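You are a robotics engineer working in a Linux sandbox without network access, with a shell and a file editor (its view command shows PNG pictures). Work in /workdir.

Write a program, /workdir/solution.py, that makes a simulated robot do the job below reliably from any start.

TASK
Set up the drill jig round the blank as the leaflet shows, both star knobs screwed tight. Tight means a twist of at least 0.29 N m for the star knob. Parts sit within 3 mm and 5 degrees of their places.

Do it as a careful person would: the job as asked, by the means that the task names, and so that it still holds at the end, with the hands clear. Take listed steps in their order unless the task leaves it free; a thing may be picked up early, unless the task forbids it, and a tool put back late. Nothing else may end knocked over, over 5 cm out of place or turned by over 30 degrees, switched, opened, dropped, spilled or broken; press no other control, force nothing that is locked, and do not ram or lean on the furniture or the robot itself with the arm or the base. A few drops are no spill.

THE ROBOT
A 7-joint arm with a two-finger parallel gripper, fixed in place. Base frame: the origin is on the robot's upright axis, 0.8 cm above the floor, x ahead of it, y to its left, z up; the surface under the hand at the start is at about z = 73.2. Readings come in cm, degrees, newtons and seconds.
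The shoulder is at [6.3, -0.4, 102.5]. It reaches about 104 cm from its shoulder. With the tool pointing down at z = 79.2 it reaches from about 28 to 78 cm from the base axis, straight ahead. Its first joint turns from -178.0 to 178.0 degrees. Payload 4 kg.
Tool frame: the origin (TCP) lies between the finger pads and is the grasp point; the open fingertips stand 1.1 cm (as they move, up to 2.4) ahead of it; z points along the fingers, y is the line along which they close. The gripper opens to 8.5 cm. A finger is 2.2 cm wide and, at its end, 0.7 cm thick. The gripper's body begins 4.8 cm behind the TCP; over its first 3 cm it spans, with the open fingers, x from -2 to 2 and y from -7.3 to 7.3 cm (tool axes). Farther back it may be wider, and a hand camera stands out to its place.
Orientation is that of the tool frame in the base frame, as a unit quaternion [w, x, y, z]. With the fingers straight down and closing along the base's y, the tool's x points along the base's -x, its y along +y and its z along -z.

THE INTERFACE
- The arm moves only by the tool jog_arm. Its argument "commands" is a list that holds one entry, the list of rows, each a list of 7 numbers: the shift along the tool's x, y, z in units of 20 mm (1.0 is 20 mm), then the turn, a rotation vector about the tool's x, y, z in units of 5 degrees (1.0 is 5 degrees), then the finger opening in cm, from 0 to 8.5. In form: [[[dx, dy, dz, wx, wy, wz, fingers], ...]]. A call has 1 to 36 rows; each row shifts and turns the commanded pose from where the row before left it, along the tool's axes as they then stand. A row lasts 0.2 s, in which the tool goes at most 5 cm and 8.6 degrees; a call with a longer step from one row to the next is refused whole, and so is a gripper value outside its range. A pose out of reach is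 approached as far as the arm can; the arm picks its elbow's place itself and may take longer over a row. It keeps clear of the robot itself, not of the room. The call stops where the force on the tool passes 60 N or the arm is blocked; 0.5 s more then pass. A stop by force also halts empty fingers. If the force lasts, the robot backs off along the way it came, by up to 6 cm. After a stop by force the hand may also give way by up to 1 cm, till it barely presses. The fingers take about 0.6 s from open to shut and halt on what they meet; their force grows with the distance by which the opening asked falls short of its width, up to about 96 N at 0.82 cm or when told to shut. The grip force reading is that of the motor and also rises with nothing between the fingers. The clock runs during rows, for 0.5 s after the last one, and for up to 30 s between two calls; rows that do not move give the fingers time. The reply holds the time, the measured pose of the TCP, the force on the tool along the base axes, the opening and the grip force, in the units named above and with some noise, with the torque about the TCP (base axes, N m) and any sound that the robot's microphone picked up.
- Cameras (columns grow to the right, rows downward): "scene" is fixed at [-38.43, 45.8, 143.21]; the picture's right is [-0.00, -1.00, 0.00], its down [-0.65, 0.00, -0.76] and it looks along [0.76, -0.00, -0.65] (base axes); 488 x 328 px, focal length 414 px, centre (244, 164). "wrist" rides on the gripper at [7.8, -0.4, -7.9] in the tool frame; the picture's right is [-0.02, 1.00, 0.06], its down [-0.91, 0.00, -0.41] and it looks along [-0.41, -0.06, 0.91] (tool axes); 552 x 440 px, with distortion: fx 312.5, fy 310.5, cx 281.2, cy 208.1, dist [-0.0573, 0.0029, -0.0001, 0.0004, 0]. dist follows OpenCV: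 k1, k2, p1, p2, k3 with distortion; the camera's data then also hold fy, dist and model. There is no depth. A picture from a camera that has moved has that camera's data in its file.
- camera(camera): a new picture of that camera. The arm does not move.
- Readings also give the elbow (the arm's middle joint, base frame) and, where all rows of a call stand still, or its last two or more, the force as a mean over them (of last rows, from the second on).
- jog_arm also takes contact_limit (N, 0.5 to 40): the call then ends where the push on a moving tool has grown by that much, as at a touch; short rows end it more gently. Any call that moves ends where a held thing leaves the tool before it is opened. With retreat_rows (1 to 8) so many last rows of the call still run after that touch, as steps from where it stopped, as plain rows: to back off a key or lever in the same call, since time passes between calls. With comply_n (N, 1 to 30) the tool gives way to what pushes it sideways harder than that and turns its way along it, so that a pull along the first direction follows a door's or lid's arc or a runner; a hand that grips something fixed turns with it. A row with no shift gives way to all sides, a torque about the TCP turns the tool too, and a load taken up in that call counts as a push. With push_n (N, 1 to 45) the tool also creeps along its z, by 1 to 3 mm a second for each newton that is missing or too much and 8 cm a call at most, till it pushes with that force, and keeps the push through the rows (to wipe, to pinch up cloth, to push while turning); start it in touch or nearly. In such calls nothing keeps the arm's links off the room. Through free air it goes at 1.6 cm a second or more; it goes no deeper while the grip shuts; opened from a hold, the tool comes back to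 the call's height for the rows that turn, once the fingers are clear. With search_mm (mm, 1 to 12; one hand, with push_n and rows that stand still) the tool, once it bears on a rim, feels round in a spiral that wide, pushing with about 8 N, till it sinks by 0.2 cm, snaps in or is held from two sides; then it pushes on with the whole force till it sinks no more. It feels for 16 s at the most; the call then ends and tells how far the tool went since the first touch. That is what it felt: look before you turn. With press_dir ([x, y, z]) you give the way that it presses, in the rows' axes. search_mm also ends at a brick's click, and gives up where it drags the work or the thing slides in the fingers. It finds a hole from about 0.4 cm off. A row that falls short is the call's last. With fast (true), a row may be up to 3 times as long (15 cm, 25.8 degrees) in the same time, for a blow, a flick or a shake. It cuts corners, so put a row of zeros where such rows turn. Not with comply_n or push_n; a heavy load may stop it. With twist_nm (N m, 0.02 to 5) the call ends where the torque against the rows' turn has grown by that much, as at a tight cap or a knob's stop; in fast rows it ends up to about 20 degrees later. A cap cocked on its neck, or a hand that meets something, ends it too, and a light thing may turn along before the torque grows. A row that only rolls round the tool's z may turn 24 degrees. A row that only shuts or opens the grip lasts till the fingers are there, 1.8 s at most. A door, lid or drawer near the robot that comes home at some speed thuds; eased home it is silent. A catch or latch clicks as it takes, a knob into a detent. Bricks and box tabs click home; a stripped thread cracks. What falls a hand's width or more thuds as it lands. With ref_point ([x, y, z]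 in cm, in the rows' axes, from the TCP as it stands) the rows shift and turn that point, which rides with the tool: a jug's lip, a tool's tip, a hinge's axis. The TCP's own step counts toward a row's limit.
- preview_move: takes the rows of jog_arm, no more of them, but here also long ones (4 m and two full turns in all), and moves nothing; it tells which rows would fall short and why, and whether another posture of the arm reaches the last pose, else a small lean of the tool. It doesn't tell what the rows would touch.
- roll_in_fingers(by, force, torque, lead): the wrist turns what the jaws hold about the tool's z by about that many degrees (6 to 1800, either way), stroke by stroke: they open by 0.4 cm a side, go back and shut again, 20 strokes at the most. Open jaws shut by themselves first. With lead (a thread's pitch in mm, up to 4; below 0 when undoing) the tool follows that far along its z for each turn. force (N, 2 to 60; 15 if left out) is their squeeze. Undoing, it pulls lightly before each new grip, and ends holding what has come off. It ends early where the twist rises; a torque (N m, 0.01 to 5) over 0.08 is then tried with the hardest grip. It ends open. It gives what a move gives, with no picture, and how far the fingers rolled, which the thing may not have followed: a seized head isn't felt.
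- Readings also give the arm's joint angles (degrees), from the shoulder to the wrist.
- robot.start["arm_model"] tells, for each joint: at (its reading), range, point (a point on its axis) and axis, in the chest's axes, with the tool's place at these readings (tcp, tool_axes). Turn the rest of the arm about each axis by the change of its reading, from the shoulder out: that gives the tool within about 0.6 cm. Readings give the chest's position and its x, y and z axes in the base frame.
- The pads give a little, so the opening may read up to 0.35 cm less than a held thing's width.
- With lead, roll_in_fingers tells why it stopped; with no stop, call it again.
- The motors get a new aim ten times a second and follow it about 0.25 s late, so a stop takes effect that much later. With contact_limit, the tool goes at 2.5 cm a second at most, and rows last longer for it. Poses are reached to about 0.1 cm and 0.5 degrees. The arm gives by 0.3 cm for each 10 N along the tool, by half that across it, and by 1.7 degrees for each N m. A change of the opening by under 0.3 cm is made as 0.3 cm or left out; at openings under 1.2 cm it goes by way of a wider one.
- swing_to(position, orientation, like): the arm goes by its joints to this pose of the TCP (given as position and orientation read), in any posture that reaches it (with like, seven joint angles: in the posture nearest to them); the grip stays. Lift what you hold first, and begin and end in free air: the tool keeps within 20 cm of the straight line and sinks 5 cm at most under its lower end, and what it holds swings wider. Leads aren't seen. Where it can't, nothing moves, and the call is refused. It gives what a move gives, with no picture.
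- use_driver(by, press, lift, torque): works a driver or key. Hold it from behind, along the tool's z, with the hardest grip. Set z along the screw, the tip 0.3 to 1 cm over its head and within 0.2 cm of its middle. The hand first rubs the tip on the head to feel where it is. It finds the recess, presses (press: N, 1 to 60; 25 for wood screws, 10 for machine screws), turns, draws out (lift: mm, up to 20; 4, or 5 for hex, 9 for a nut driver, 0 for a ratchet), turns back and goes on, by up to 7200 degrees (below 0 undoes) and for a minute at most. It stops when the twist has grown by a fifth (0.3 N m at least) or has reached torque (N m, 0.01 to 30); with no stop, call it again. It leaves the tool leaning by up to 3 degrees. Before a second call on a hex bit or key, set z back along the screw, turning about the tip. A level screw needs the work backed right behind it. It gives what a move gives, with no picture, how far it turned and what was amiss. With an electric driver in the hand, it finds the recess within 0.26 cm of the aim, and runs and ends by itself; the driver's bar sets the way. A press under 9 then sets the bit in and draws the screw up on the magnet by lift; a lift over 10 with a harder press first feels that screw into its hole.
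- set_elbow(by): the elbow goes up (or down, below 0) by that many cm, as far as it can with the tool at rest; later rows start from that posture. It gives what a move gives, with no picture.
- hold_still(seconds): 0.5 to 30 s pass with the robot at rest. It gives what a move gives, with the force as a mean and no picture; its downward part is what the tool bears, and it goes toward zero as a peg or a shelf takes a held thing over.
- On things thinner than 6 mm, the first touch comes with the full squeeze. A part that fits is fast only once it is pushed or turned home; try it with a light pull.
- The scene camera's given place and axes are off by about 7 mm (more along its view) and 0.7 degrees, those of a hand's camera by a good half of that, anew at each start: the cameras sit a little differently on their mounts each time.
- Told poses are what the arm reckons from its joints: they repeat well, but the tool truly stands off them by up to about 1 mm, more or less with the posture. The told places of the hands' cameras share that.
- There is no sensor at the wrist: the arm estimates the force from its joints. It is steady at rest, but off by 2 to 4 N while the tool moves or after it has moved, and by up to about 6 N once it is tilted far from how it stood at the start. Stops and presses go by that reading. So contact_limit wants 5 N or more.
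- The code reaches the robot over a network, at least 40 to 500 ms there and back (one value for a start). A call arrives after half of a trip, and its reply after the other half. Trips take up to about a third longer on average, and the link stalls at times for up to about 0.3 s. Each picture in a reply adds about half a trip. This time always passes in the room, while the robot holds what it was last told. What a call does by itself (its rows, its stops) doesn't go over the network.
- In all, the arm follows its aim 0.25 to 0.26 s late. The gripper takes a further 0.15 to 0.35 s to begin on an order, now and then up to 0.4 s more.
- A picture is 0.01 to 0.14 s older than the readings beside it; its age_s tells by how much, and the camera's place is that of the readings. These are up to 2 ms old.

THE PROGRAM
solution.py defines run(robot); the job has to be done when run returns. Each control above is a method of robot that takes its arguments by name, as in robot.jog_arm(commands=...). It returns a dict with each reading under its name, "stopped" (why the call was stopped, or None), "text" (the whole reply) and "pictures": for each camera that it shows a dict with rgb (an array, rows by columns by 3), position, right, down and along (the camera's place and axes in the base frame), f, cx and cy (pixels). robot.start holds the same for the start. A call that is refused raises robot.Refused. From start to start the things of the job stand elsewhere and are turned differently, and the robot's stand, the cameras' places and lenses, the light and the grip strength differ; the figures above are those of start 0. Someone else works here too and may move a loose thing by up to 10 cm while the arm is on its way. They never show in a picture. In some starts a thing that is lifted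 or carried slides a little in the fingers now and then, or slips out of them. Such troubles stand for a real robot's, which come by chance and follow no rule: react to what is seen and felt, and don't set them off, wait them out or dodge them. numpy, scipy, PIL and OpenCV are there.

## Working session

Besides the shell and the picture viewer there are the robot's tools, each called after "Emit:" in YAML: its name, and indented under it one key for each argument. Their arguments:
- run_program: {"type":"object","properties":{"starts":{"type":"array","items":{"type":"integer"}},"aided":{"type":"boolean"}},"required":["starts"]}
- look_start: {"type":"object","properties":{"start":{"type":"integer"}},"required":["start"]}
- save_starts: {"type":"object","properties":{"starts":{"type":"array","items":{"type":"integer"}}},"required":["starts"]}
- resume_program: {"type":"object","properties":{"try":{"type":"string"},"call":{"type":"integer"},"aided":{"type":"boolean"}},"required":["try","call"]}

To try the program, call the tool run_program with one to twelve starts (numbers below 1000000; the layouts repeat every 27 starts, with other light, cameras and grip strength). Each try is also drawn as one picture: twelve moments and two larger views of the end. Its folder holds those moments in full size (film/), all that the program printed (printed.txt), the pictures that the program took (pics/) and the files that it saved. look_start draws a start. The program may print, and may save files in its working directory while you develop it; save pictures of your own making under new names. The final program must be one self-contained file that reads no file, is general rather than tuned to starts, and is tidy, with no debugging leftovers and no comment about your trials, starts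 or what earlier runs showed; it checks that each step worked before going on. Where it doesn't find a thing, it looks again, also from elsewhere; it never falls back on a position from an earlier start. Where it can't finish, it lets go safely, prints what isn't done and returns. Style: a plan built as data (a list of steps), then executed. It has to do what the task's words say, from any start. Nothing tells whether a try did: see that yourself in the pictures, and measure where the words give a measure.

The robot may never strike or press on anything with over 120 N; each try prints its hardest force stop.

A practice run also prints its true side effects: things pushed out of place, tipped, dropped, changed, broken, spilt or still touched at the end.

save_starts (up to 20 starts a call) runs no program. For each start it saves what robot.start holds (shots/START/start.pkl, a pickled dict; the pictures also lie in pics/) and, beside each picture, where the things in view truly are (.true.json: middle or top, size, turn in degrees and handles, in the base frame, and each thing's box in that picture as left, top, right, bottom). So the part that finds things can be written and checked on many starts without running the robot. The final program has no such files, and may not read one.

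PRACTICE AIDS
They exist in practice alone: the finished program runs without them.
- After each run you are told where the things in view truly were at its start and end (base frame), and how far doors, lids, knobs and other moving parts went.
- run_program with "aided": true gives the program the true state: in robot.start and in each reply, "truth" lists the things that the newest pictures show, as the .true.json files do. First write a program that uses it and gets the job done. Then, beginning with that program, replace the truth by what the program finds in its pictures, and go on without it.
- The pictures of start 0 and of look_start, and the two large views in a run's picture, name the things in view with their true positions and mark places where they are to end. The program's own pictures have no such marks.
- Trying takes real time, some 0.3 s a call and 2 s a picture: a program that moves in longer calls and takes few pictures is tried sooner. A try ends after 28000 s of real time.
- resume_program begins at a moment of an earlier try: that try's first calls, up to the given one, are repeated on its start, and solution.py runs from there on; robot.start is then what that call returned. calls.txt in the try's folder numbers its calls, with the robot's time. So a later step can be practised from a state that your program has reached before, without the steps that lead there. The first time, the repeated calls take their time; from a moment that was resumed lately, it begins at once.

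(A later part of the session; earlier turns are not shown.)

```bash
cd /workdir && cat src/d_bench.py; cat dev/build.sh; cat dev/hooks.py
```

```text
# ---------------------------------------------------------------- the bench

class Bench:
    """Knows where things are, and moves the arm among them."""

    def __init__(self, arm):
        self.arm = arm
        self.base = self.leaflet = self.table = None
        self.loose, self.done = [], []
        self.clutter = np.zeros((0, 3))

    @property
    def level(self):
        return self.base.at[2] if self.base else TABLE_GUESS

    def seat(self, step):
        return replace(self.base, kind=step.kind, at=self.base.world(step.seat))

    def jig(self):
        return [self.base] + [self.seat(step) for step in self.done]

    def obstacles(self, near, distance=22, skip=None):
        """Points on the known things round a place."""
        points = np.vstack([self.leaflet.points] + [body.skin() for body in self.jig() + self.loose if body is not skip])
        return points[norm((points - near)[:, :2]) < distance]

    def relief(self, margin):
        """A function that tells how high things stand within a margin round points."""
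        def cells(points):
            return tuple(np.moveaxis((2 * (points - self.base.at)[..., :2] + 140).round().astype(int).clip(0, 280), -1, 0))

        tops, heights = np.vstack([self.obstacles(self.base.at, 65), self.clutter]), np.full((281, 281), self.level)
        np.maximum.at(heights, cells(tops), tops[:, 2])
        heights = ndimage.maximum_filter(heights, int(4 * margin) + 1)
        return lambda points: heights[cells(points)]

    def route(self, poses, load, margin):
        """Bend a straight path sideways and upward into the lowest short one that keeps a load off all things."""
        relief, places, tolls = self.relief(margin), [], []
        shifts = np.outer(np.arange(-30, 31) / 2, rot_z(heading(poses[-1].at - poses[0].at))[:, 1])
        for pose in poses:
            points = pose.world(load) + shifts[:, None]
            lifts = (relief(points) + margin - points[..., 2]).max(1).clip(0)
            places.append(pose.at + shifts + np.outer(lifts, UP))
            brink = (5 - self.table.margin(points[:, -1])).clip(0) if self.arm.held else 0
            tolls.append(1 + (lifts - lifts.min()) / 2 + brink + 10 * self.arm.overreach(Pose(places[-1], pose.axes)).clip(0))
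        totals, choices = 1e6 * norm(shifts), []
        for before, after, toll in zip(places, places[1:], tolls[1:]):
            lengths = norm((after[:, None] - before)[..., :2])
            sums = totals + np.hypot(lengths, margin) * toll[:, None] + 1e6 * (lengths > 2 * margin)
            totals = sums.min(1)
            choices.append(sums.argmin(1))
        lanes = [len(shifts) // 2]
        for choice in reversed(choices):
            lanes.insert(0, choice[lanes[0]])
        count = np.arange(len(poses))
        places = np.array(places)[count, lanes]
        places[:, 2] = np.max(places[:, 2] - 1.5 * margin * (np.abs(count - count[:, None]) - .5).clip(0), 1)
        return [self.arm.within_reach(Pose(place, pose.axes)) for place, pose in zip(places, poses)]

    def travel(self, goal):
        """Take the empty hand to a pose, well over the top of the jig."""
        arm = self.arm
        arm.right_elbow()
        poses = [pose.raised(max(0, self.level + 15 - pose.at[2])) for pose in arm.path([goal], 3.5)]
        arm.move(*(self.route(poses, hand_skin(WIDE), 2.5) if self.leaflet else poses), goal, stride=4.5)

    def carry(self, goal):
        """Take the held part to a pose slowly and no higher than need be, so that a fall does no harm."""
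        arm = self.arm
        poses = [pose.raised(self.level - pose.at[2]) for pose in arm.path([goal], 1.3)]
        load = np.vstack([hand_skin(arm.held.width), arm.held.skin(), arm.held.middle])
        arm.move(*self.route(poses, load, 1.5 if arm.held.kind.block else 1), goal, stride=2)

    def view_from(self, target, distance, azimuth, tilt):
        """Look at a point, with less tilt if the arm would be cramped."""
        poses = [self.arm.viewpoint(target, distance, azimuth, less) for less in range(tilt, -1, -2)]
        self.travel(self.arm.within_reach(next((pose for pose in poses if self.arm.cramp(pose) < -8), poses[-1])))
        return self.arm.look()

    def sight_base(self):
        """A first view of the base: where the scene camera shows it, or else anywhere round the hand."""
        arm, height = self.arm, TABLE_GUESS + BASE.face
        scene = View(arm.robot.camera(camera="scene")["pictures"]["scene"])
        spotted = spot_base(scene, Chart(arm.shoulder, np.eye(3), 100, 100, .3), height)
        sweep = [arm.shoulder * [1, 1, 0] + rot_z(arm.bearing(arm.pose.at) + angle) @ [56, 0, height]
                 for angle in (0, 25, -25, 50, -50)]
        for place in ([spotted.top] if spotted else []) + sweep:
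            view = self.view_from(place, 38, arm.bearing(place), 20)
            base = outline_base(view, place)
            if base:
                return view, base
        raise Trouble("the jig base was not found")

    def find_jig(self):
        """Find the base, calibrate the hand camera on it and find the leaflet."""
        arm, sights = self.arm, [self.sight_base()]
        top, outward = sights[0][1].top, arm.bearing(sights[0][1].at)
        for side, tilt in ((0, 24), (-110, 0), (-50, 0), (50, 0), (110, 0)):
            view = self.view_from(top - rot_z(outward + side)[:, 0], 25, outward + side, tilt)
            sights.append((view, outline_base(view, top)))
        views, sights = [view for view, _ in sights], [sight for sight in sights if sight[1]]
        base = calibrate(arm.mount, sights)
        if len(sights) < 4 or base.match < .75:
            raise Trouble("the views of the jig base do not agree")
        self.base, self.leaflet = base, find_leaflet(views, base, outward)
        if not self.leaflet:
            raise Trouble("the leaflet was not found")

    def survey(self):
        """Look the whole table over for the jig, the parts that are still needed and other things."""
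        if not self.leaflet:
            self.find_jig()
        leaflet, views, self.arm.fingers = self.leaflet, [], WIDE
        for depth, side, tilt in ((-6, 9, 30), (-4, 27, 32), (-24, 24, 10), (-24, 8, 24),
                                  (-24, -8, 8), (-24, -24, 24), (-4, -27, 32), (-6, -9, 30)):
            views.append(self.view_from(leaflet.at + leaflet.axes @ [depth, side, 0], 31, heading(leaflet.axes[:, 0]), tilt))
            views[-1].mask(leaflet.points)
        chart = Chart(leaflet.at - 10 * leaflet.axes[:, 0], leaflet.axes, 30, 46, .12)
        first, self.table = not self.table, self.table or Table(views, chart, self.base)
        self.follow_jig(views, chart)
        wanted = [step.kind for step in PLAN if step not in self.done]
        found = find_parts(views, chart, self.base, self.table, wanted)
        self.loose = [body for body in found
                      if first or any(old.kind is body.kind and norm(old.at - body.at) < 1 for old in self.loose)]
        self.clutter = find_clutter(views, chart, [self.base] + self.loose, self.table)
        places = [body.middle for body in found + [self.seat(PLAN[len(self.done)])] if body not in self.loose]
        for kind in wanted:
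            if sum(body.kind is kind for body in self.loose) < wanted.count(kind):
                self.hunt(kind, views, chart, places)
                self.clutter = find_clutter(views, chart, [self.base] + self.loose, self.table)

    def follow_jig(self, views, chart):
        """Find the base anew if it has been shifted."""
        field = chart.edge_field(views, self.base.top[2])
        tries = [fit(body, views, [.5, .5, 0, 0, 0, 2]) for body in [self.base] + candidates(chart, field, self.base, 3)]
        best = max(tries, key=lambda body: body.match)
        if norm(best.at - self.base.at) > .4 or abs(wrap(best.yaw - self.base.yaw, 180)) > 2:
            self.base = replace(best, axes=rot_z(self.base.yaw + wrap(best.yaw - self.base.yaw, 180)))

    def hunt(self, kind, views, chart, places):
        """Seek a part that has fallen or been moved, and look closely at the likeliest places."""
        model, known, seen = replace(self.base, kind=kind), self.jig() + self.loose, []
        places = spot_colour(model, views, chart, known, self.table)[:8] + places
        guesses = [find_fallen(model, place, views, self.table, known, 6) for place in places]
        while guesses and len(seen) < 3 and all(body.match < .68 for body in seen):
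            guess = max(guesses, key=lambda body: body.match)
            guesses = [body for body in guesses if norm(body.middle - guess.middle) > 1.5 and body.match > guess.match - .15]
            seen.append(self.inspect(guess))
        best = max(seen, key=lambda body: body.match, default=None)
        if best and best.match > .55:
            self.loose.append(best)

    def inspect(self, guess):
        """A part near a guess, in whatever attitude close views from three sides show."""
        arm, place, options = self.arm, guess.middle, []
        points = self.obstacles(place, 35)
        for side, tilt in product(range(-100, 101, 25), range(0, 61, 12)):
            pose = arm.viewpoint(place, 22 + guess.size / 2, arm.bearing(place) + side, tilt)
            sight = pose.axes @ arm.mount.axes[:, 2]
            screened = norm(self.leaflet.points[:, None] - place + np.outer(range(4, 22, 2), sight)).min() < 1.5
            if arm.reaches(pose) and not screened and hand_gaps(pose, points, WIDE).min(initial=9) > 2:
                options.append((tilt * (1 + abs(side) / 100), sight, pose))
        if len(options) < 3:
            return guess
        chosen = max(combinations(options, 3), key=lambda three: min(
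            .6, *(norm(a[1] - b[1]) for a, b in combinations(three, 2))) - sum(option[0] for option in three) / 600)
        views, arm.fingers = [], WIDE
        for _, _, pose in chosen:
            self.travel(pose)
            views.append(arm.look())
        body = find_fallen(replace(self.base, kind=guess.kind), place, views, self.table, self.jig() + self.loose, 16)
        if len(body.kind.drums) == 1 and body.tip > 90:
            body = body.posed(body.middle, body.axes * [1, -1, -1])
        if body.tip < (2 if body.kind.block else 8):
            body = body.posed(body.middle, rot_z(body.yaw))
        gap = body.skin()[:, 2].min() - self.level
        return replace(body, at=body.at - gap * (gap < .3) * UP)

    def refind(self, part, view):
        """A loose part as a close view shows it, or None if it is no longer there."""
        if part.tip:
            seen = fit(part, [view], [.3, .3], (8, 5, 3, 2))
            return part if seen.match > .35 and norm(seen.at - part.at) < .5 else None
        chart = Chart(part.at, np.eye(3), part.size + 3, part.size + 3, .08)
        near = norm((chart.points - part.at)[..., :2]) < 1.5
        found = [confirm(body, [view], self.table)
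                 for body in [part] + candidates(chart, chart.edge_field([view, view], part.top[2]), part, 2, near)]
        best = max(found, key=lambda body: body.match)
        return best if best.match > .45 else None

    def track_jig(self, view):
        """Bring the base up to date with a close view."""
        others = self.jig()[1:] + ([view.tool.carry(self.arm.held)] if self.arm.held else [])
        base = fit(self.base, [view], [.5, .5, .05, 0, 0, 2], (10, 6, 3, 2), others)
        if base.match < .5:
            raise Trouble("the jig is not where it was")
        self.base = replace(base, at=np.array([*base.at[:2], self.level]))
        return base

    def free_spots(self, size):
        """Spots for a part on the table, the roomiest and nearest first."""
        chart = Chart(self.table.at, self.table.axes, *self.table.half, 1)
        spots = chart.points + self.level * UP
        room = np.minimum(ndimage.distance_transform_edt(self.relief(.5)(spots) <= self.level), self.table.margin(spots) - 2)
        far = norm((spots - self.arm.shoulder)[..., :2])
        cost = norm(spots - self.arm.pose.at) - 12 * np.minimum(room - size, 3)
        good = ((room > 2.5) & (far > 38) & (far < 65))[::2, ::2]
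        return spots[::2, ::2][good][np.argsort(cost[::2, ::2][good])]


#!/bin/bash
# dev/build.sh [final] [extra.py]
cd /workdir; cat src/*.py > solution.py
if [ "$1" != final ]; then cat dev/hooks.py $1 >> solution.py; fi
python3 -c "import ast;ast.parse(open('/workdir/solution.py').read())" && wc -l solution.py


# ---- DEV HOOKS (not part of the final file)
import pickle as _pk, traceback as _tb, builtins as _bi
np.set_printoptions(precision=2, suppress=True, linewidth=220)
_LOG = {}
def _log(*a):
    if 'txt' not in _LOG: _LOG['txt'] = open(_LOG.get('name', 'log.txt'), 'w')
    _bi.print(*a, file=_LOG['txt'], flush=True)
def print(*a):
    _log('PRINT', *a); _bi.print(*a)
def _s(x):
    if isinstance(x, Body): return '<%s %s y%.1f t%.1f m%.2f>' % (x.kind.name, x.at, x.yaw, np.degrees(np.arccos(np.clip(x.axes[2, 2], -1, 1))), x.match)
    if isinstance(x, Pose): return '<%s %s>' % (x.at, hand_angles(x.axes))
    if isinstance(x, Step): return '#%d:%s' % (PLAN.index(x), x.kind.name)
    if isinstance(x, View): return 'view'
    if isinstance(x, float): return '%.2f' % x
    return str(x)[:80]
class _Rec:
    def __init__(s, robot, save=True):
        s._r, s.start, s.Refused, s._n, s._p = robot, robot.start, robot.Refused, 0, 0
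        s._f = open('log.pkl', 'wb') if save else None
        s._dump('start', {}, robot.start)
    def _dump(s, name, k, o):
        if not s._f: return
        o = dict(o); o['pictures'] = {c: {**p, 'rgb': cv2.imencode('.png', np.asarray(p['rgb']))[1]} for c, p in o.get('pictures', {}).items()}
        _pk.dump((name, k, o), s._f); s._f.flush()
    def __getattr__(s, name):
        def call(**k):
            o = getattr(s._r, name)(**k); s._n += 1; s._dump(name, k, o)
            opt = {a: b for a, b in k.items() if a not in ('commands', 'press_dir')}
            if name == 'camera':
                s._p += 1; _log('    %d pic %d' % (s._n, s._p)); _LOG['truth'] = o.get('truth')
            elif 'position' in o:
                r = k['commands'][0] if 'commands' in k else [[0]]
                _log('    %d t%.0f %s n%d g%.1f %s -> %s F%s M%s op%.2f/%.0f %s' % (s._n, o['t'], name[:4], len(r), r[-1][-1], opt or '', _s(tool_pose(o)), np.round(o['wrist_force']), np.array(o['moment']), o['opening'], o['grasp_force'], (o['stopped'] or '')[-90:]), o.get('fingers rolled', ''), 'SHORT' * ('out of reach' in o['text']), 'J%s' % np.round(o['joint angles']).astype(int))
            else: _log('    %d %s %s' % (s._n, name, o['text'][:300]))
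            return o
        return call
def _trace(cls, name, after=None):
    f = getattr(cls, name, None)
    if not f: return
    def g(self, *a, **k):
        if not after: _log(name, *map(_s, a))
        r = f(self, *a, **k)
        if after: _log(' ', name, *map(_s, a), '=>', _s(r), after(self, r))
        return r
    setattr(cls, name, g)
def _true(b):
    T = _LOG.get('truth')
    if not T or b is None: return ''
    t = min(T, key=lambda t: norm(b.middle - t['centre']) + 5 * (t['name'].split()[-1] != b.kind.name.split()[-1]))
    return 'TRUE %s err %s tilt %s yaw %s' % (t['name'], np.array([*(b.middle - t['centre'])[:2], b.at[2] - t['foot_top_z'][0]]), t.get('tilt'), t.get('yaw'))
for _n in ('attempt', 'pick', 'set_down', 'insert', 'press', 'tighten', 'let_go'): _trace(Fitter, _n)
_trace(Fitter, 'see_held', lambda s, r: _s(s.arm.held) + _s(s.arm.pose.carry(s.arm.held)) + _true(s.arm.pose.carry(s.arm.held)))
_trace(Fitter, 'close_on', lambda s, r: _s(s.arm.held))
_trace(Fitter, 'proud', lambda s, r: _true(s.bench.seat([p for p in PLAN if p not in s.bench.done][0])) if len(s.bench.done) < len(PLAN) else '')
_trace(Fitter, 'start_thread', lambda s, r: '')
_trace(Bench, 'inspect', lambda s, r: _true(r))
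_trace(Bench, 'refind', lambda s, r: _true(r))
_trace(Bench, 'track_jig', lambda s, r: _true(r))
_trace(Bench, 'survey', lambda s, r: '\n     ' + '\n     '.join(map(_s, s.loose)))
_trace(Bench, 'find_jig', lambda s, r: '%s s%.3f %s' % (_s(s.base), s.base.scale, s.arm.mount.error))
_run = run
def run(robot, save=True):
    try: _run(_Rec(robot, save))
    except Exception: print(_tb.format_exc()[-700:])
_POS = {'0': [39.4, 28.9, 103.8], '1': [31.2, 37.5, 105.8], '2': [-3.3, 44.7, 102.3], '3': [7.6, 36.9, 107.6], '4': [47.5, 9.5, 102.1], '5': [46.0, 2.4, 107.0], '6': [45.2, 8.4, 106.9], '7': [22.9, 39.8, 102.1], '8': [26.0, 37.8, 107.2], '9': [43.8, 32.1, 105.5], '10': [12.0, 48.9, 101.2], '11': [42.6, 7.9, 109.2], '12': [-1.8, 45.9, 101.8], '13': [49.1, -19.6, 102.4], '14': [-7.7, 45.3, 99.7], '15': [-8.9, 45.1, 100.9], '16': [26.7, 37.5, 108.1], '17': [45.5, 29.6, 106.4], '18': [42.3, 8.8, 106.5], '19': [44.8, 10.3, 106.0], '20': [11.0, 40.8, 99.5], '21': [13.8, 46.4, 104.8], '22': [40.4, 22.0, 109.4], '23': [19.3, 37.6, 105.3], '24': [45.8, 5.2, 103.5], '25': [17.5, 42.5, 108.3], '26': [10.9, 36.0, 110.3], '27': [35.8, 28.9, 101.9], '28': [16.4, 43.0, 108.3], '29': [33.7, 30.1, 100.2], '30': [15.2, 43.5, 104.3], '31': [45.8, 4.4, 106.1], '32': [48.3, 7.4, 102.3], '33': [45.7, 4.6, 106.2]}
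def _which(robot):
    k = min(_POS, key=lambda k: norm(np.array(_POS[k]) - robot.start['position']))
    return int(k) if norm(np.array(_POS[k]) - robot.start['position']) < .2 else -1
```

```bash
cd /workdir && cat src/b_vision.py
```

```text
# ---------------------------------------------------------------- pictures

def tool_pose(reading):
    w, x, y, z = reading["orientation"]
    return Pose(np.array(reading["position"], float), Rotation.from_quat([x, y, z, w]).as_matrix())


def camera_pose(picture):
    axes = np.array([picture["right"], picture["down"], picture["along"]]).T
    return np.array(picture["position"], float), Rotation.from_matrix(axes).as_matrix()


def lookup(plane, pixels):
    columns, rows = (pixels[..., i].round().clip(0, plane.shape[1 - i] - 1).astype(int) for i in (0, 1))
    return plane[rows, columns]


def edge_vectors(image):
    """A picture's edges as vectors of their doubled angle, up to 1 long."""
    dx, dy = (cv2.Sobel(image, cv2.CV_32F, i, 1 - i, scale=1 / 8) for i in (1, 0))
    xx, yy, xy = (np.einsum("ijk,ijk->ij", a, b) for a, b in ((dx, dx), (dy, dy), (dx, dy)))
    return np.stack([xx - yy, 2 * xy]) / (xx + yy + 50)


def correlate(field, offsets, tangents):
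    """For each cell of a field of edge vectors: how well an outline round it fits."""
    half = int(np.abs(offsets).max()) + 1
    columns, rows = (offsets + half).round().astype(int).T
    doubled, score = 2 * np.radians(heading(tangents.T) + 90), 0
    for plane, values in zip(field, (np.cos(doubled), np.sin(doubled))):
        kernel = np.zeros((2 * half + 1,) * 2, np.float32)
        np.add.at(kernel, (rows, columns), values / len(offsets))
        score = score + cv2.filter2D(plane, -1, kernel, borderType=cv2.BORDER_CONSTANT)
    return score


class Mount:
    """The hand camera's told place on the tool, and its error (shift, turn) in the camera's axes."""

    def __init__(self, reading, picture):
        tool, (eye, axes) = tool_pose(reading), camera_pose(picture)
        self.at, self.axes = tool.local(eye), tool.axes.T @ axes
        self.set_error(np.zeros(6))

    def set_error(self, error):
        self.error, self.twist = error, turn(error[3:])


class View:
    """A picture with its camera; with a mount, one of the hand camera."""

    def __init__(self, picture, mount=None, opening=WIDE):
        self.image = cv2.GaussianBlur(np.asarray(picture["rgb"], np.float32), (0, 0), .8)
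        self.focal = np.array([picture["f"], picture.get("fy", picture["f"])])
        self.centre = np.array([picture["cx"], picture["cy"]])
        self.lens = picture.get("dist", np.zeros(5))
        self.told_eye, self.told_axes = camera_pose(picture)
        self.mount, self.opening = mount, opening
        self.clear = np.zeros(self.image.shape[:2], np.uint8)
        self.clear[3:-3, 3:-3] = 1
        if mount:
            axes = self.told_axes @ mount.axes.T
            self.tool = Pose(self.told_eye - axes @ mount.at, axes)
            self.mask_fingers()

    def mask(self, points):
        """Ignore the part of the picture that a convex thing covers."""
        cv2.fillConvexPoly(self.clear, cv2.convexHull(self.project(points).round().astype(np.int32)), 0)

    def without(self, bodies):
        view = copy(self)
        view.clear = self.clear.copy()
        for body in bodies:
            view.mask(body.skin())
        view.clear = cv2.erode(view.clear, np.ones((9, 9)))
        return view

    def mask_fingers(self):
        pad, tip = self.opening / 2, tip_reach(self.opening)
        slack = .1 if self.mount.error.any() else .6
        for side in (-1, 1):
            for half, thick, near, far in ((1.1, 1.2, 0, -4), (2, 3.2, -3.8, -8)):
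                box = np.array([[x * (half + slack), side * y, tip + z] for x in (-1, 1)
                                for y in (pad - slack, pad + thick + slack) for z in (near + slack, far)])
                self.mask(self.tool.world(box))

    @cached_property
    def edges(self):
        return edge_vectors(self.image) * self.clear

    @property
    def eye(self):
        return self.told_eye + self.told_axes @ self.mount.error[:3] if self.mount else self.told_eye

    def project(self, points):
        axes = self.told_axes @ self.mount.twist if self.mount else self.told_axes
        p = (points - self.eye) @ axes
        depth = np.maximum(p[..., 2], .5)
        x, y = p[..., 0] / depth, p[..., 1] / depth
        k1, k2, p1, p2, k3 = self.lens
        r2 = np.minimum(x * x + y * y, 2.5)
        gain = 1 + r2 * (k1 + r2 * (k2 + r2 * k3)) + 2 * (p1 * y + p2 * x)
        return np.stack([x * gain + p2 * r2, y * gain + p1 * r2], -1) * self.focal + self.centre

    def sees(self, pixels):
        """Whether pixels lie in the picture and are not masked."""
        return lookup(self.clear, pixels) > 0

    def colours(self, pixels):
        return cv2.remap(self.image, pixels.astype(np.float32), None, cv2.INTER_CUBIC,
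                         borderMode=cv2.BORDER_REPLICATE)

    def sample(self, points):
        """The colours of those points that are in sight."""
        pixels = self.project(points)
        return self.colours(pixels[None])[0][self.sees(pixels)]

    def seek_edges(self, points, tangents, reach):
        """For each edge point: its pixel, normal, distance to the picture's edge and that edge's weight."""
        pixels = self.project(points)
        along = self.project(points + .01 * tangents) - pixels
        normals = along[:, ::-1] * [1, -1] / (norm(along)[:, None] + 1e-12)
        steps = np.arange(-reach - 1.5, reach + 1.51, .5)
        profile = self.colours(pixels[:, None] + normals[:, None] * steps[:, None])
        slope = norm(profile[:, 2:] - profile[:, :-2])
        before, here, after, steps = slope[:, :-2], slope[:, 1:-1], slope[:, 2:], steps[2:-2]
        peak = (here >= before) & (here > after)
        best = (peak * np.sqrt(here) * np.exp(-.5 * (steps / reach) ** 2)).argmax(1)
        before, here, after, peak = (a[np.arange(len(best)), best] for a in (before, here, after, peak))
        offset = steps[best] + .25 * peak * (before - after) / np.minimum(before - 2 * here + after, -1e-6)
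        return pixels, normals, offset, peak * np.clip((here - 2) / 8, 0, 1)

    def finger_edges(self):
        """The pale side faces of the open fingers, as marks that are fixed to the tool."""
        edges, pad = [], self.opening / 2
        for side in (-1, 1):
            edges += [segment((1.1, side * (pad + y), -2), (1.1, side * (pad + y), .6)) for y in (.16, .68)]
            edges += [segment((1.1, side * (pad + .2), .75), (1.1, side * (pad + .64), .75), .1),
                      segment((1.1, side * (pad - .12), .75), (-1.1, side * (pad - .12), .75))]
        edges = np.vstack(edges)
        return self.tool.world(edges[:, :3]), edges[:, 3:] @ self.tool.axes.T


def fit(body, views, slack, reaches=(5, 3, 2), others=(), frame=np.eye(3), mount=None):
    """Move a body till its outline lies on the pictures' edges.

    slack tells how far it may shift (3), turn (3) and scale (1). Other bodies may hide it.
    With a mount, the camera's error is fitted too.
    """
    slack = np.concatenate([slack, np.zeros(7 - len(slack)), np.full(6, .7 if mount else 0.)])
    free, change = np.flatnonzero(slack), np.zeros(13)
    error, match = mount.error if mount else None, 0.

    def apply(trial):
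        if mount:
            mount.set_error(error + trial[7:])
        return body.moved(trial, frame)

    def pixels_of(trial):
        moved = apply(trial)
        return np.vstack([v.project(moved.world(p) if rides else p) for v, p, rides in marks])

    for reach in reaches:
        now, marks, found = apply(change), [], []
        for view in views:
            edges = now.outline(view.eye)
            points = now.world(edges[:, :3])
            seen = view.sees(view.project(points))
            for other in others:
                seen &= ~other.hides(points, view.eye, .12)
            if seen.sum() >= 12:
                marks.append((view, edges[seen, :3], True))
                found.append(view.seek_edges(points[seen], edges[seen, 3:] @ now.axes.T, reach))
            if mount:
                points, tangents = view.finger_edges()
                marks.append((view, points, False))
                found.append(view.seek_edges(points, tangents, reach))
        if not found:
            return replace(body, match=0.)
        pixels, normals, offsets, strengths = (np.concatenate(part) for part in zip(*found))
        slopes = np.stack([((pixels_of(change + 1e-4 * np.eye(13)[i]) - pixels) * normals).sum(1) / 1e-4
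                           for i in free], 1)
        step = np.zeros(len(free))
        for i in range(1, 9):
            weights = .3 * strengths / (1 + ((offsets - slopes @ step) / max(.5, reach / i)) ** 2)
            step = np.linalg.solve(slopes.T @ (slopes * weights[:, None]) + np.diag(slack[free] ** -2.),
                                   slopes.T @ (weights * offsets) - change[free] / slack[free] ** 2)
        change[free] += step
        match = np.mean(strengths * np.clip(1.35 - .65 * np.abs(offsets - slopes @ step), 0, 1))
    return replace(apply(change), match=match)


class Chart:
    """A level grid onto which pictures are laid, as if seen from straight above."""

    def __init__(self, centre, axes, depth, breadth, cell):
        xs, ys = np.meshgrid(np.arange(-depth, depth, cell), np.arange(-breadth, breadth, cell))
        self.points = np.dstack([xs, ys]) @ axes[:, :2].T + [*centre[:2], 0]
        self.axes, self.cell = axes, cell

    def place(self, column, row, height):
        return self.points[0, 0] + self.axes @ [column * self.cell, row * self.cell, height]

    def lay(self, view, height):
        pixels = view.project(self.points + height * UP)
        return view.colours(pixels), view.sees(pixels)

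    def edge_field(self, views, height):
        """The edges that the views agree on at a height."""
        laid = [self.lay(view, height) for view in views]
        count = np.maximum(sum(seen for _, seen in laid), 1.5)
        return (sum(edge_vectors(image) * seen for image, seen in laid) / count).astype(np.float32)

    def match_face(self, field, body, yaws):
        """For each cell: how well a body's face fits the edge field there, and at which yaw."""
        edges = body.face_edges() * body.scale / self.cell
        best, best_yaw = np.full(field.shape[1:], -1.), np.zeros(field.shape[1:])
        for yaw in yaws:
            score = correlate(field, edges[:, :3] @ rot_z(yaw)[:2].T, edges[:, 3:] @ rot_z(yaw)[:2].T)
            best_yaw[score > best] = yaw + heading(self.axes[:, 0])
            best = np.maximum(best, score)
        return best, best_yaw


# ---------------------------------------------------------------- finding things

def spot_base(view, chart, height):
    """The broadest blue patch of a picture as a base with its face at a height, or None."""
    image, seen = chart.lay(view, height)
    blueness = -tint(image)[..., :2].sum(-1) * seen
    deepest = ndimage.uniform_filter(blueness, int(5 / chart.cell)).max()
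    patch = blueness > max(.1, .35 * deepest)
    depth = ndimage.distance_transform_edt(ndimage.binary_closing(patch, iterations=int(.9 / chart.cell)))
    if depth.max() * chart.cell < 2.5:
        return None
    labels, _ = ndimage.label(depth * chart.cell > 1)
    cells = np.argwhere(labels == labels.flat[depth.argmax()])[:, ::-1]
    (column, row), sides, angle = cv2.minAreaRect(cells.astype(np.float32))
    scale = (max(sides) * chart.cell + 2) / BASE.block[0]
    axes = chart.axes @ rot_z(angle + (90 if sides[1] > sides[0] else 0))
    return Body(BASE, chart.place(column, row, height - scale * BASE.face), axes, scale)


def outline_base(view, near):
    """The bare base in one picture of the hand camera, taken to be as high as a guess, or None."""
    rough = spot_base(view, Chart(near, np.eye(3), 25, 25, .15), near[2])
    if rough is None:
        return None
    slack = [1, 1, 0, .5, .5, 4, .08]
    tries = [fit(rough.moved(np.array([x, 0, 0, 0, 0, 0, -abs(x) / 11]), rough.axes), [view], slack, (12, 7, 4, 2))
             for x in (0, -.8, .8)]
    best = max(tries, key=lambda body: body.match)
    return best if best.match > .7 else None


def calibrate(mount, sights):
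    """Find the camera's error and the base from (view, base as that view alone shows it) pairs."""
    marks = np.array([[x, y, BASE.face] for x in (-9, 0, 9) for y in (-4, 4)])
    first = replace(sights[0][1], axes=rot_z(sights[0][1].yaw))
    targets = [view.project(base.world(marks * ([1, 1, 1] if base.axes[:, 0] @ first.axes[:, 0] > 0 else [-1, -1, 1])))
               for view, base in sights]

    def apply(x):
        mount.set_error(x[5:])
        return first.moved(np.array([*x[:3], 0, 0, *x[3:5]]), np.eye(3))

    def misses(x):
        points = apply(x).world(marks)
        return np.concatenate([(view.project(points) - target).ravel()
                               for (view, _), target in zip(sights, targets)] + [x[5:]])

    base = apply(least_squares(misses, np.zeros(11), loss="soft_l1", x_scale="jac").x)
    return fit(base, [view for view, _ in sights], [1, 1, 1, 0, 0, 2, .05], (5, 4, 3, 2), mount=mount)


def find_leaflet(views, base, outward):
    """Find the leaflet behind the base by the steps from table to white at its lower edge and its sides."""
    def rise(grid):
        """The mean step in whiteness at each inner column of a grid of points."""
        white = np.ma.stack([np.ma.array(np.log(view.colours(pixels).min(-1).clip(0) + 20), mask=~view.sees(pixels))
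                             for view in views for pixels in [view.project(grid)]])
        steps = (white[..., 2:] - white[..., :-2]).clip(-.6, .6).mean(0).filled(0).mean(0)
        return np.pad(ndimage.uniform_filter1d(steps, 3), 1)

    def lower_edge(yaw):
        chart, height = Chart(base.at + 16 * rot_z(yaw)[:, 0], rot_z(yaw), 13, 17, .2), base.at[2] + .8
        steps = rise(chart.points[::3] + height * UP)
        return steps.max(), yaw, chart.place(steps.argmax(), len(chart.points) / 2, height)

    yaw = max(map(lower_edge, outward + np.arange(-45, 46, 2.5)))[1]
    strength, yaw, foot = max(map(lower_edge, yaw + np.arange(-2, 2.1, .5)))
    if strength < .12:
        return None
    sides = np.arange(-36, 36, .2)
    steps = rise(Leaflet(foot, rot_z(yaw), 0).grid(np.arange(.5, 10, .5), sides))
    pairs = (steps[:, None] - steps) * (np.abs(sides - sides[:, None] - 43) < 6)
    right, left = sides[list(np.unravel_index(pairs.argmax(), pairs.shape))]
    return Leaflet(foot + rot_z(yaw)[:, 1] * (right + left) / 2, rot_z(yaw), (left - right) / 2)


def tint(colours):
    """Logarithms of red to green, of green to blue and of the brightness."""
    colours = colours.clip(0) + 8
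    logs = np.log(colours)
    return np.stack([logs[..., 0] - logs[..., 1], logs[..., 1] - logs[..., 2], np.log(colours.mean(-1))], -1)


class Table:
    """The table's colour, taken round the base, and the rectangle that this colour fills."""

    def __init__(self, views, chart, base):
        spots = np.vstack([base.world(ring(np.zeros(3), r)[:, :3] * [2, 1, 1]) for r in (7.5, 8.5)])
        self.tint = np.median(tint(np.vstack([view.sample(spots) for view in views])), 0)[:2]
        votes = sum(seen * np.sign(.15 - norm(tint(image)[..., :2] - self.tint))
                    for image, seen in (chart.lay(view, base.at[2]) for view in views))
        labels, _ = ndimage.label(ndimage.binary_opening(votes > 0, iterations=3))
        cells = np.argwhere((labels > 0) & (np.bincount(labels.ravel())[labels] > 100 / chart.cell ** 2))
        centre, sides, angle = cv2.minAreaRect(np.float32(cells[:, ::-1]))
        self.at, self.axes = chart.place(*centre, base.at[2]), chart.axes @ rot_z(angle)
        self.half = np.array(sides) * chart.cell / 2

    def margin(self, points):
        """How far inside its edge points lie."""
        return (self.half - np.abs((points - self.at) @ self.axes[:, :2])).min(-1)

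    def border(self):
        corners = self.at + np.array([[-1, -1], [1, -1], [1, 1], [-1, 1]]) * self.half @ self.axes[:, :2].T
        return np.vstack([np.linspace(corners[i - 1], corners[i], 30) for i in range(4)])


def colour_miss(body, views, table):
    """How far a body is from its kind's colour. Faces glint, so a wall counts more for the brightness."""
    kind, tints = body.kind, []
    for view in views:
        if kind.block:
            face = wall = np.array([[x, y, 1] for x in np.linspace(-.4, .4, 9) for y in (-.35, .35)]) * kind.block
        else:
            face = ring(kind.face * UP, .36 * kind.width)[:, :3]
            wall = [rot_z(heading(body.local(view.eye)) + angle) @ [.45 * kind.width, 0, max(kind.face - .6, .2)]
                    for angle in range(-40, 41, 10)]
            if abs((view.eye - body.top) @ body.axes[:, 2]) < .6 * norm(view.eye - body.top):
                face = wall
        ground = tint(view.sample(np.vstack([ring(body.at, r + kind.width / 2)[:, :3] for r in (3, 7)])))
        ground = ground[norm(ground[:, :2] - table.tint) < .15]
        face, wall = (tint(view.sample(body.world(spots))) for spots in (face, wall))
        if len(face) > 6 and len(wall) and len(ground) > 12:
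            face, wall, ground = (np.median(samples, 0) for samples in (face, wall, ground))
            tints.append([*face[:2], (face[2] + 2 * wall[2]) / 3 - ground[2]])
    if not tints:
        return 1.
    seen = np.median(tints, 0)
    return norm([2, 2, 1] * (seen - seen.clip(*np.transpose(kind.tints))))


def candidates(chart, field, model, count, allowed=True):
    """The places where a standing part's face fits the edge field best."""
    yaws = np.arange(0, 180, 1.5) if model.kind.block else np.arange(0, 60, 10) if model.kind.lobes else [0]
    score, yaw = chart.match_face(field, model, yaws)
    peaks = np.argwhere((score == ndimage.maximum_filter(score, int(2 / chart.cell))) & (score > .3) & allowed)
    peaks = sorted(peaks, key=lambda cell: -score[tuple(cell)])[:count]
    return [replace(model, at=chart.place(column, row, model.at[2]), axes=rot_z(yaw[row, column]))
            for row, column in peaks]


def confirm(body, views, table, rise=0.):
    """Fit a candidate in the nearest views and rate it by its outline and its colour."""
    rim = body.world(body.face_edges()[:, :3])
    views = sorted((view for view in views if view.sees(view.project(rim)).mean() > .4),
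                   key=lambda view: norm(view.eye - body.at))[:3]
    spin = 3 if body.kind.block or body.kind.lobes else 0
    body = fit(body, views, [.5, .5, rise, 0, 0, spin], (4, 3, 2))
    matches = [fit(body, [view], [.15, .15], (2, 2)).match for view in views]
    return replace(body, match=np.mean(matches or 0) - .6 * colour_miss(body, views, table))


def find_parts(views, chart, base, table, wanted):
    """The standing parts of the wanted kinds; where kinds compete for a place, the best fit wins."""
    fields, found = {}, []
    for large in (True, False):
        taken = [body.distance(chart.points + body.middle[2] * UP) for body in [base, *found]]
        allowed, rated = np.min(taken, 0) > .6, []
        for kind in (kind for kind in dict.fromkeys(wanted) if bool(kind.block) == large):
            for lift in {0, kind.rest}:
                model = replace(base, kind=kind, at=base.at + lift * UP, axes=np.eye(3))
                level = kind.face + lift
                if level not in fields:
                    fields[level] = chart.edge_field(views, model.top[2])
                rated += [confirm(body, views, table, .3 if kind.rest else 0)
                          for body in candidates(chart, fields[level], model, 3 if large else 12, allowed)]
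        for body in sorted(rated, key=lambda body: -body.match):
            spare = sum(other.kind is body.kind for other in found) < wanted.count(body.kind)
            if spare and body.match > .5 and all(norm((other.at - body.at)[:2]) > 1.5 for other in found):
                found.append(body)
    return found


def strange_pixels(view, bodies, table):
    """The pixels over the table that show neither the table nor a known thing."""
    def cover(points):
        hull = cv2.convexHull(view.project(points).round().astype(np.int32))
        return cv2.fillConvexPoly(0 * view.clear, hull, 1) & view.clear > 0

    def like_most(region, shade):
        usual = np.median(colours[region], 0) if region.any() else np.ones(3)
        return region & (colours @ usual > .992 * lengths * norm(usual)) & (lengths > shade * norm(usual))

    colours, strange = view.image + 8, cover(table.border())
    lengths = norm(colours)
    strange &= ~like_most(strange, 0)
    for body in bodies:
        if body.kind.block:
            strange &= ~like_most(cover(body.skin()), .5 if body.kind is BLANK else 0)
        for x, r, foot, top in body.kind.drums:
            strange &= ~cover(body.world(np.vstack([ring((x, 0, z), r + .4)[:, :3] for z in (foot, top + .3)])))
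    return strange


def spot_colour(model, views, chart, bodies, table):
    """The places, best first, where a kind's colour shows on an unknown thing."""
    spots = np.array([chart.points[::3, ::3] + (model.at[2] + height) * UP for height in np.arange(.5, 8.1, .75)])
    total = count = 0
    for view in views:
        tints = tint(view.image)
        tints[..., 2] -= np.median(tints[..., 2][view.clear > 0])
        misses = np.abs(tints - tints.clip(*np.transpose(model.kind.tints)))
        alike = (strange_pixels(view, bodies, table) & (norm(misses[..., :2]) < .06)) * np.exp(-2 * misses[..., 2])
        share = cv2.GaussianBlur(np.float32(alike), (0, 0), .4 * model.size * view.focal[0] / (view.eye - model.at)[2])
        pixels = view.project(spots)
        total, count = total + view.sees(pixels) * lookup(share, pixels), count + view.sees(pixels)
    score = total / np.maximum(count, 2) * (1 - .03 * (spots[..., 2] - model.at[2]))
    peaks = (score == ndimage.maximum_filter(score, (23, 9, 9))) & (score > .03)
    return list(spots[peaks][np.argsort(-score[peaks])])


def attitudes(kind):
    """Attitudes that sample the ways in which a part may have come to rest."""
    if kind.block:
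        return Rotation.from_euler("ZYX", list(product(range(0, 180, 6), range(-28, 29, 14), (-25, 0, 25))), True).as_matrix()
    return [rot_z(yaw) @ turn([0, tip, 0]) @ rot_z(spin)
            for tip in range(0, 181 if len(kind.drums) > 1 else 91, 18)
            for yaw in np.linspace(0, 360, int(1 + 20 * np.sin(np.radians(tip))), endpoint=False)
            for spin in ((0, 30) if kind.lobes else (0,))]


def match_attitudes(model, centre, spots, views):
    """For each attitude of a part, the spot round a centre where its outline fits the views best."""
    fields, found = [], []
    for view in views:
        origin, zoom = view.project(centre), (2.5 if model.kind.block else 7) * norm(view.eye - centre) / view.focal[0]
        cells = (zoom * (view.project(spots) - origin)).round().astype(int)
        half = np.abs(cells).max() + 40
        warp = np.column_stack([zoom * np.eye(2), half - zoom * origin])
        field = [cv2.warpAffine(cv2.GaussianBlur(plane, (0, 0), .5 / zoom), warp, (2 * half + 1,) * 2) for plane in view.edges]
        fields.append((view, origin, zoom, field, (cells[:, 1] + half, cells[:, 0] + half)))
    count = np.maximum(sum(view.sees(view.project(spots)) for view in views), 2)
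    for axes in attitudes(model.kind):
        body, score = model.posed(centre, axes), 0
        for view, origin, zoom, field, cells in fields:
            edges = body.outline(view.eye)
            pixels, ahead = (view.project(body.world(edges[:, :3] + step * edges[:, 3:])) for step in (0, .01))
            score = score + correlate(field, zoom * (pixels - origin), ahead - pixels)[cells]
        score = score / count * (spots[:, 2] + body.skin()[:, 2].min() - centre[2] > model.at[2] - .4)
        found.append(replace(body.posed(spots[score.argmax()], axes), match=score.max()))
    return found


def stem_excess(pin, views):
    """By how much more steel shows at a lying pin's stem than at its tip, which is thinner."""
    excess = 0
    for view in views:
        sight = pin.local(view.eye)
        across = np.outer(np.linspace(-.9, .9, 37), rot_z(heading(sight))[:, 1])
        for sign in (-1, 1):
            strips = np.array([across + (1.7 - sign * along) * UP for along in np.linspace(1.05, 1.5, 6)])
            white = view.colours(view.project(pin.world(strips))).min(-1)
            excess += sign * (white - np.percentile(white, 35)).clip(0).mean() * max(0, .5 - abs(sight[2]) / norm(sight))
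    return excess


def find_fallen(model, centre, views, table, others, tries):
    """The best fit of a part in any attitude round a place; the model stands on the table."""
    spots = centre + (np.indices((21, 21, 21)).reshape(3, -1).T / 10 - 1) * (np.array([1.2, 1.2, 2.2]) + model.size / 3)
    views = sorted(views, key=lambda view: (not view.sees(view.project(centre)), norm(view.eye - centre)))[:3]
    others = [other for other in others if other.distance(centre) < model.size + 6]
    best = replace(model, match=0.)
    for body in sorted(match_attitudes(model, centre, spots, views), key=lambda body: -body.match)[:tries]:
        spin = 12 if body.kind.block or body.kind.lobes else 0
        body = fit(body, views, [.5, .5, .5, 12, 12, spin], (10, 6, 3, 2) if body.kind.block else (5, 3, 2), others, body.axes)
        body.match -= .6 * colour_miss(body, views, table)
        if body.kind is PIN:
            body.match += np.clip(stem_excess(body, views) / 100, -.06, .06)
        if body.match > best.match and body.skin()[:, 2].min() > model.at[2] - .5 and not any(o.cuts(body) for o in others):
            best = body
    return best


def find_clutter(views, chart, bodies, table):
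    """Points on the edges of unknown things, at every height at which the views agree on them."""
    views, points = [view.without(bodies) for view in views], []
    apart = np.min([body.distance(chart.points + body.top[2] * UP) for body in bodies
                    if body.at[2] < table.at[2] + .7], 0) > 1.1
    for height in np.arange(.4, 3.7, .4):
        cells = np.hypot(*chart.edge_field(views, table.at[2] + height)) > .55
        labels, _ = ndimage.label(cells & apart & (table.margin(chart.points) > 1.2 + height / 2), np.ones((3, 3)))
        cells = (labels > 0) & (np.bincount(labels.ravel())[labels] > 20)
        points.append(chart.points[cells][::4] + (table.at[2] + height) * UP)
    return np.vstack(points)
```

```bash
cd /workdir && dev/build.sh
```

```text
1625 solution.py
```

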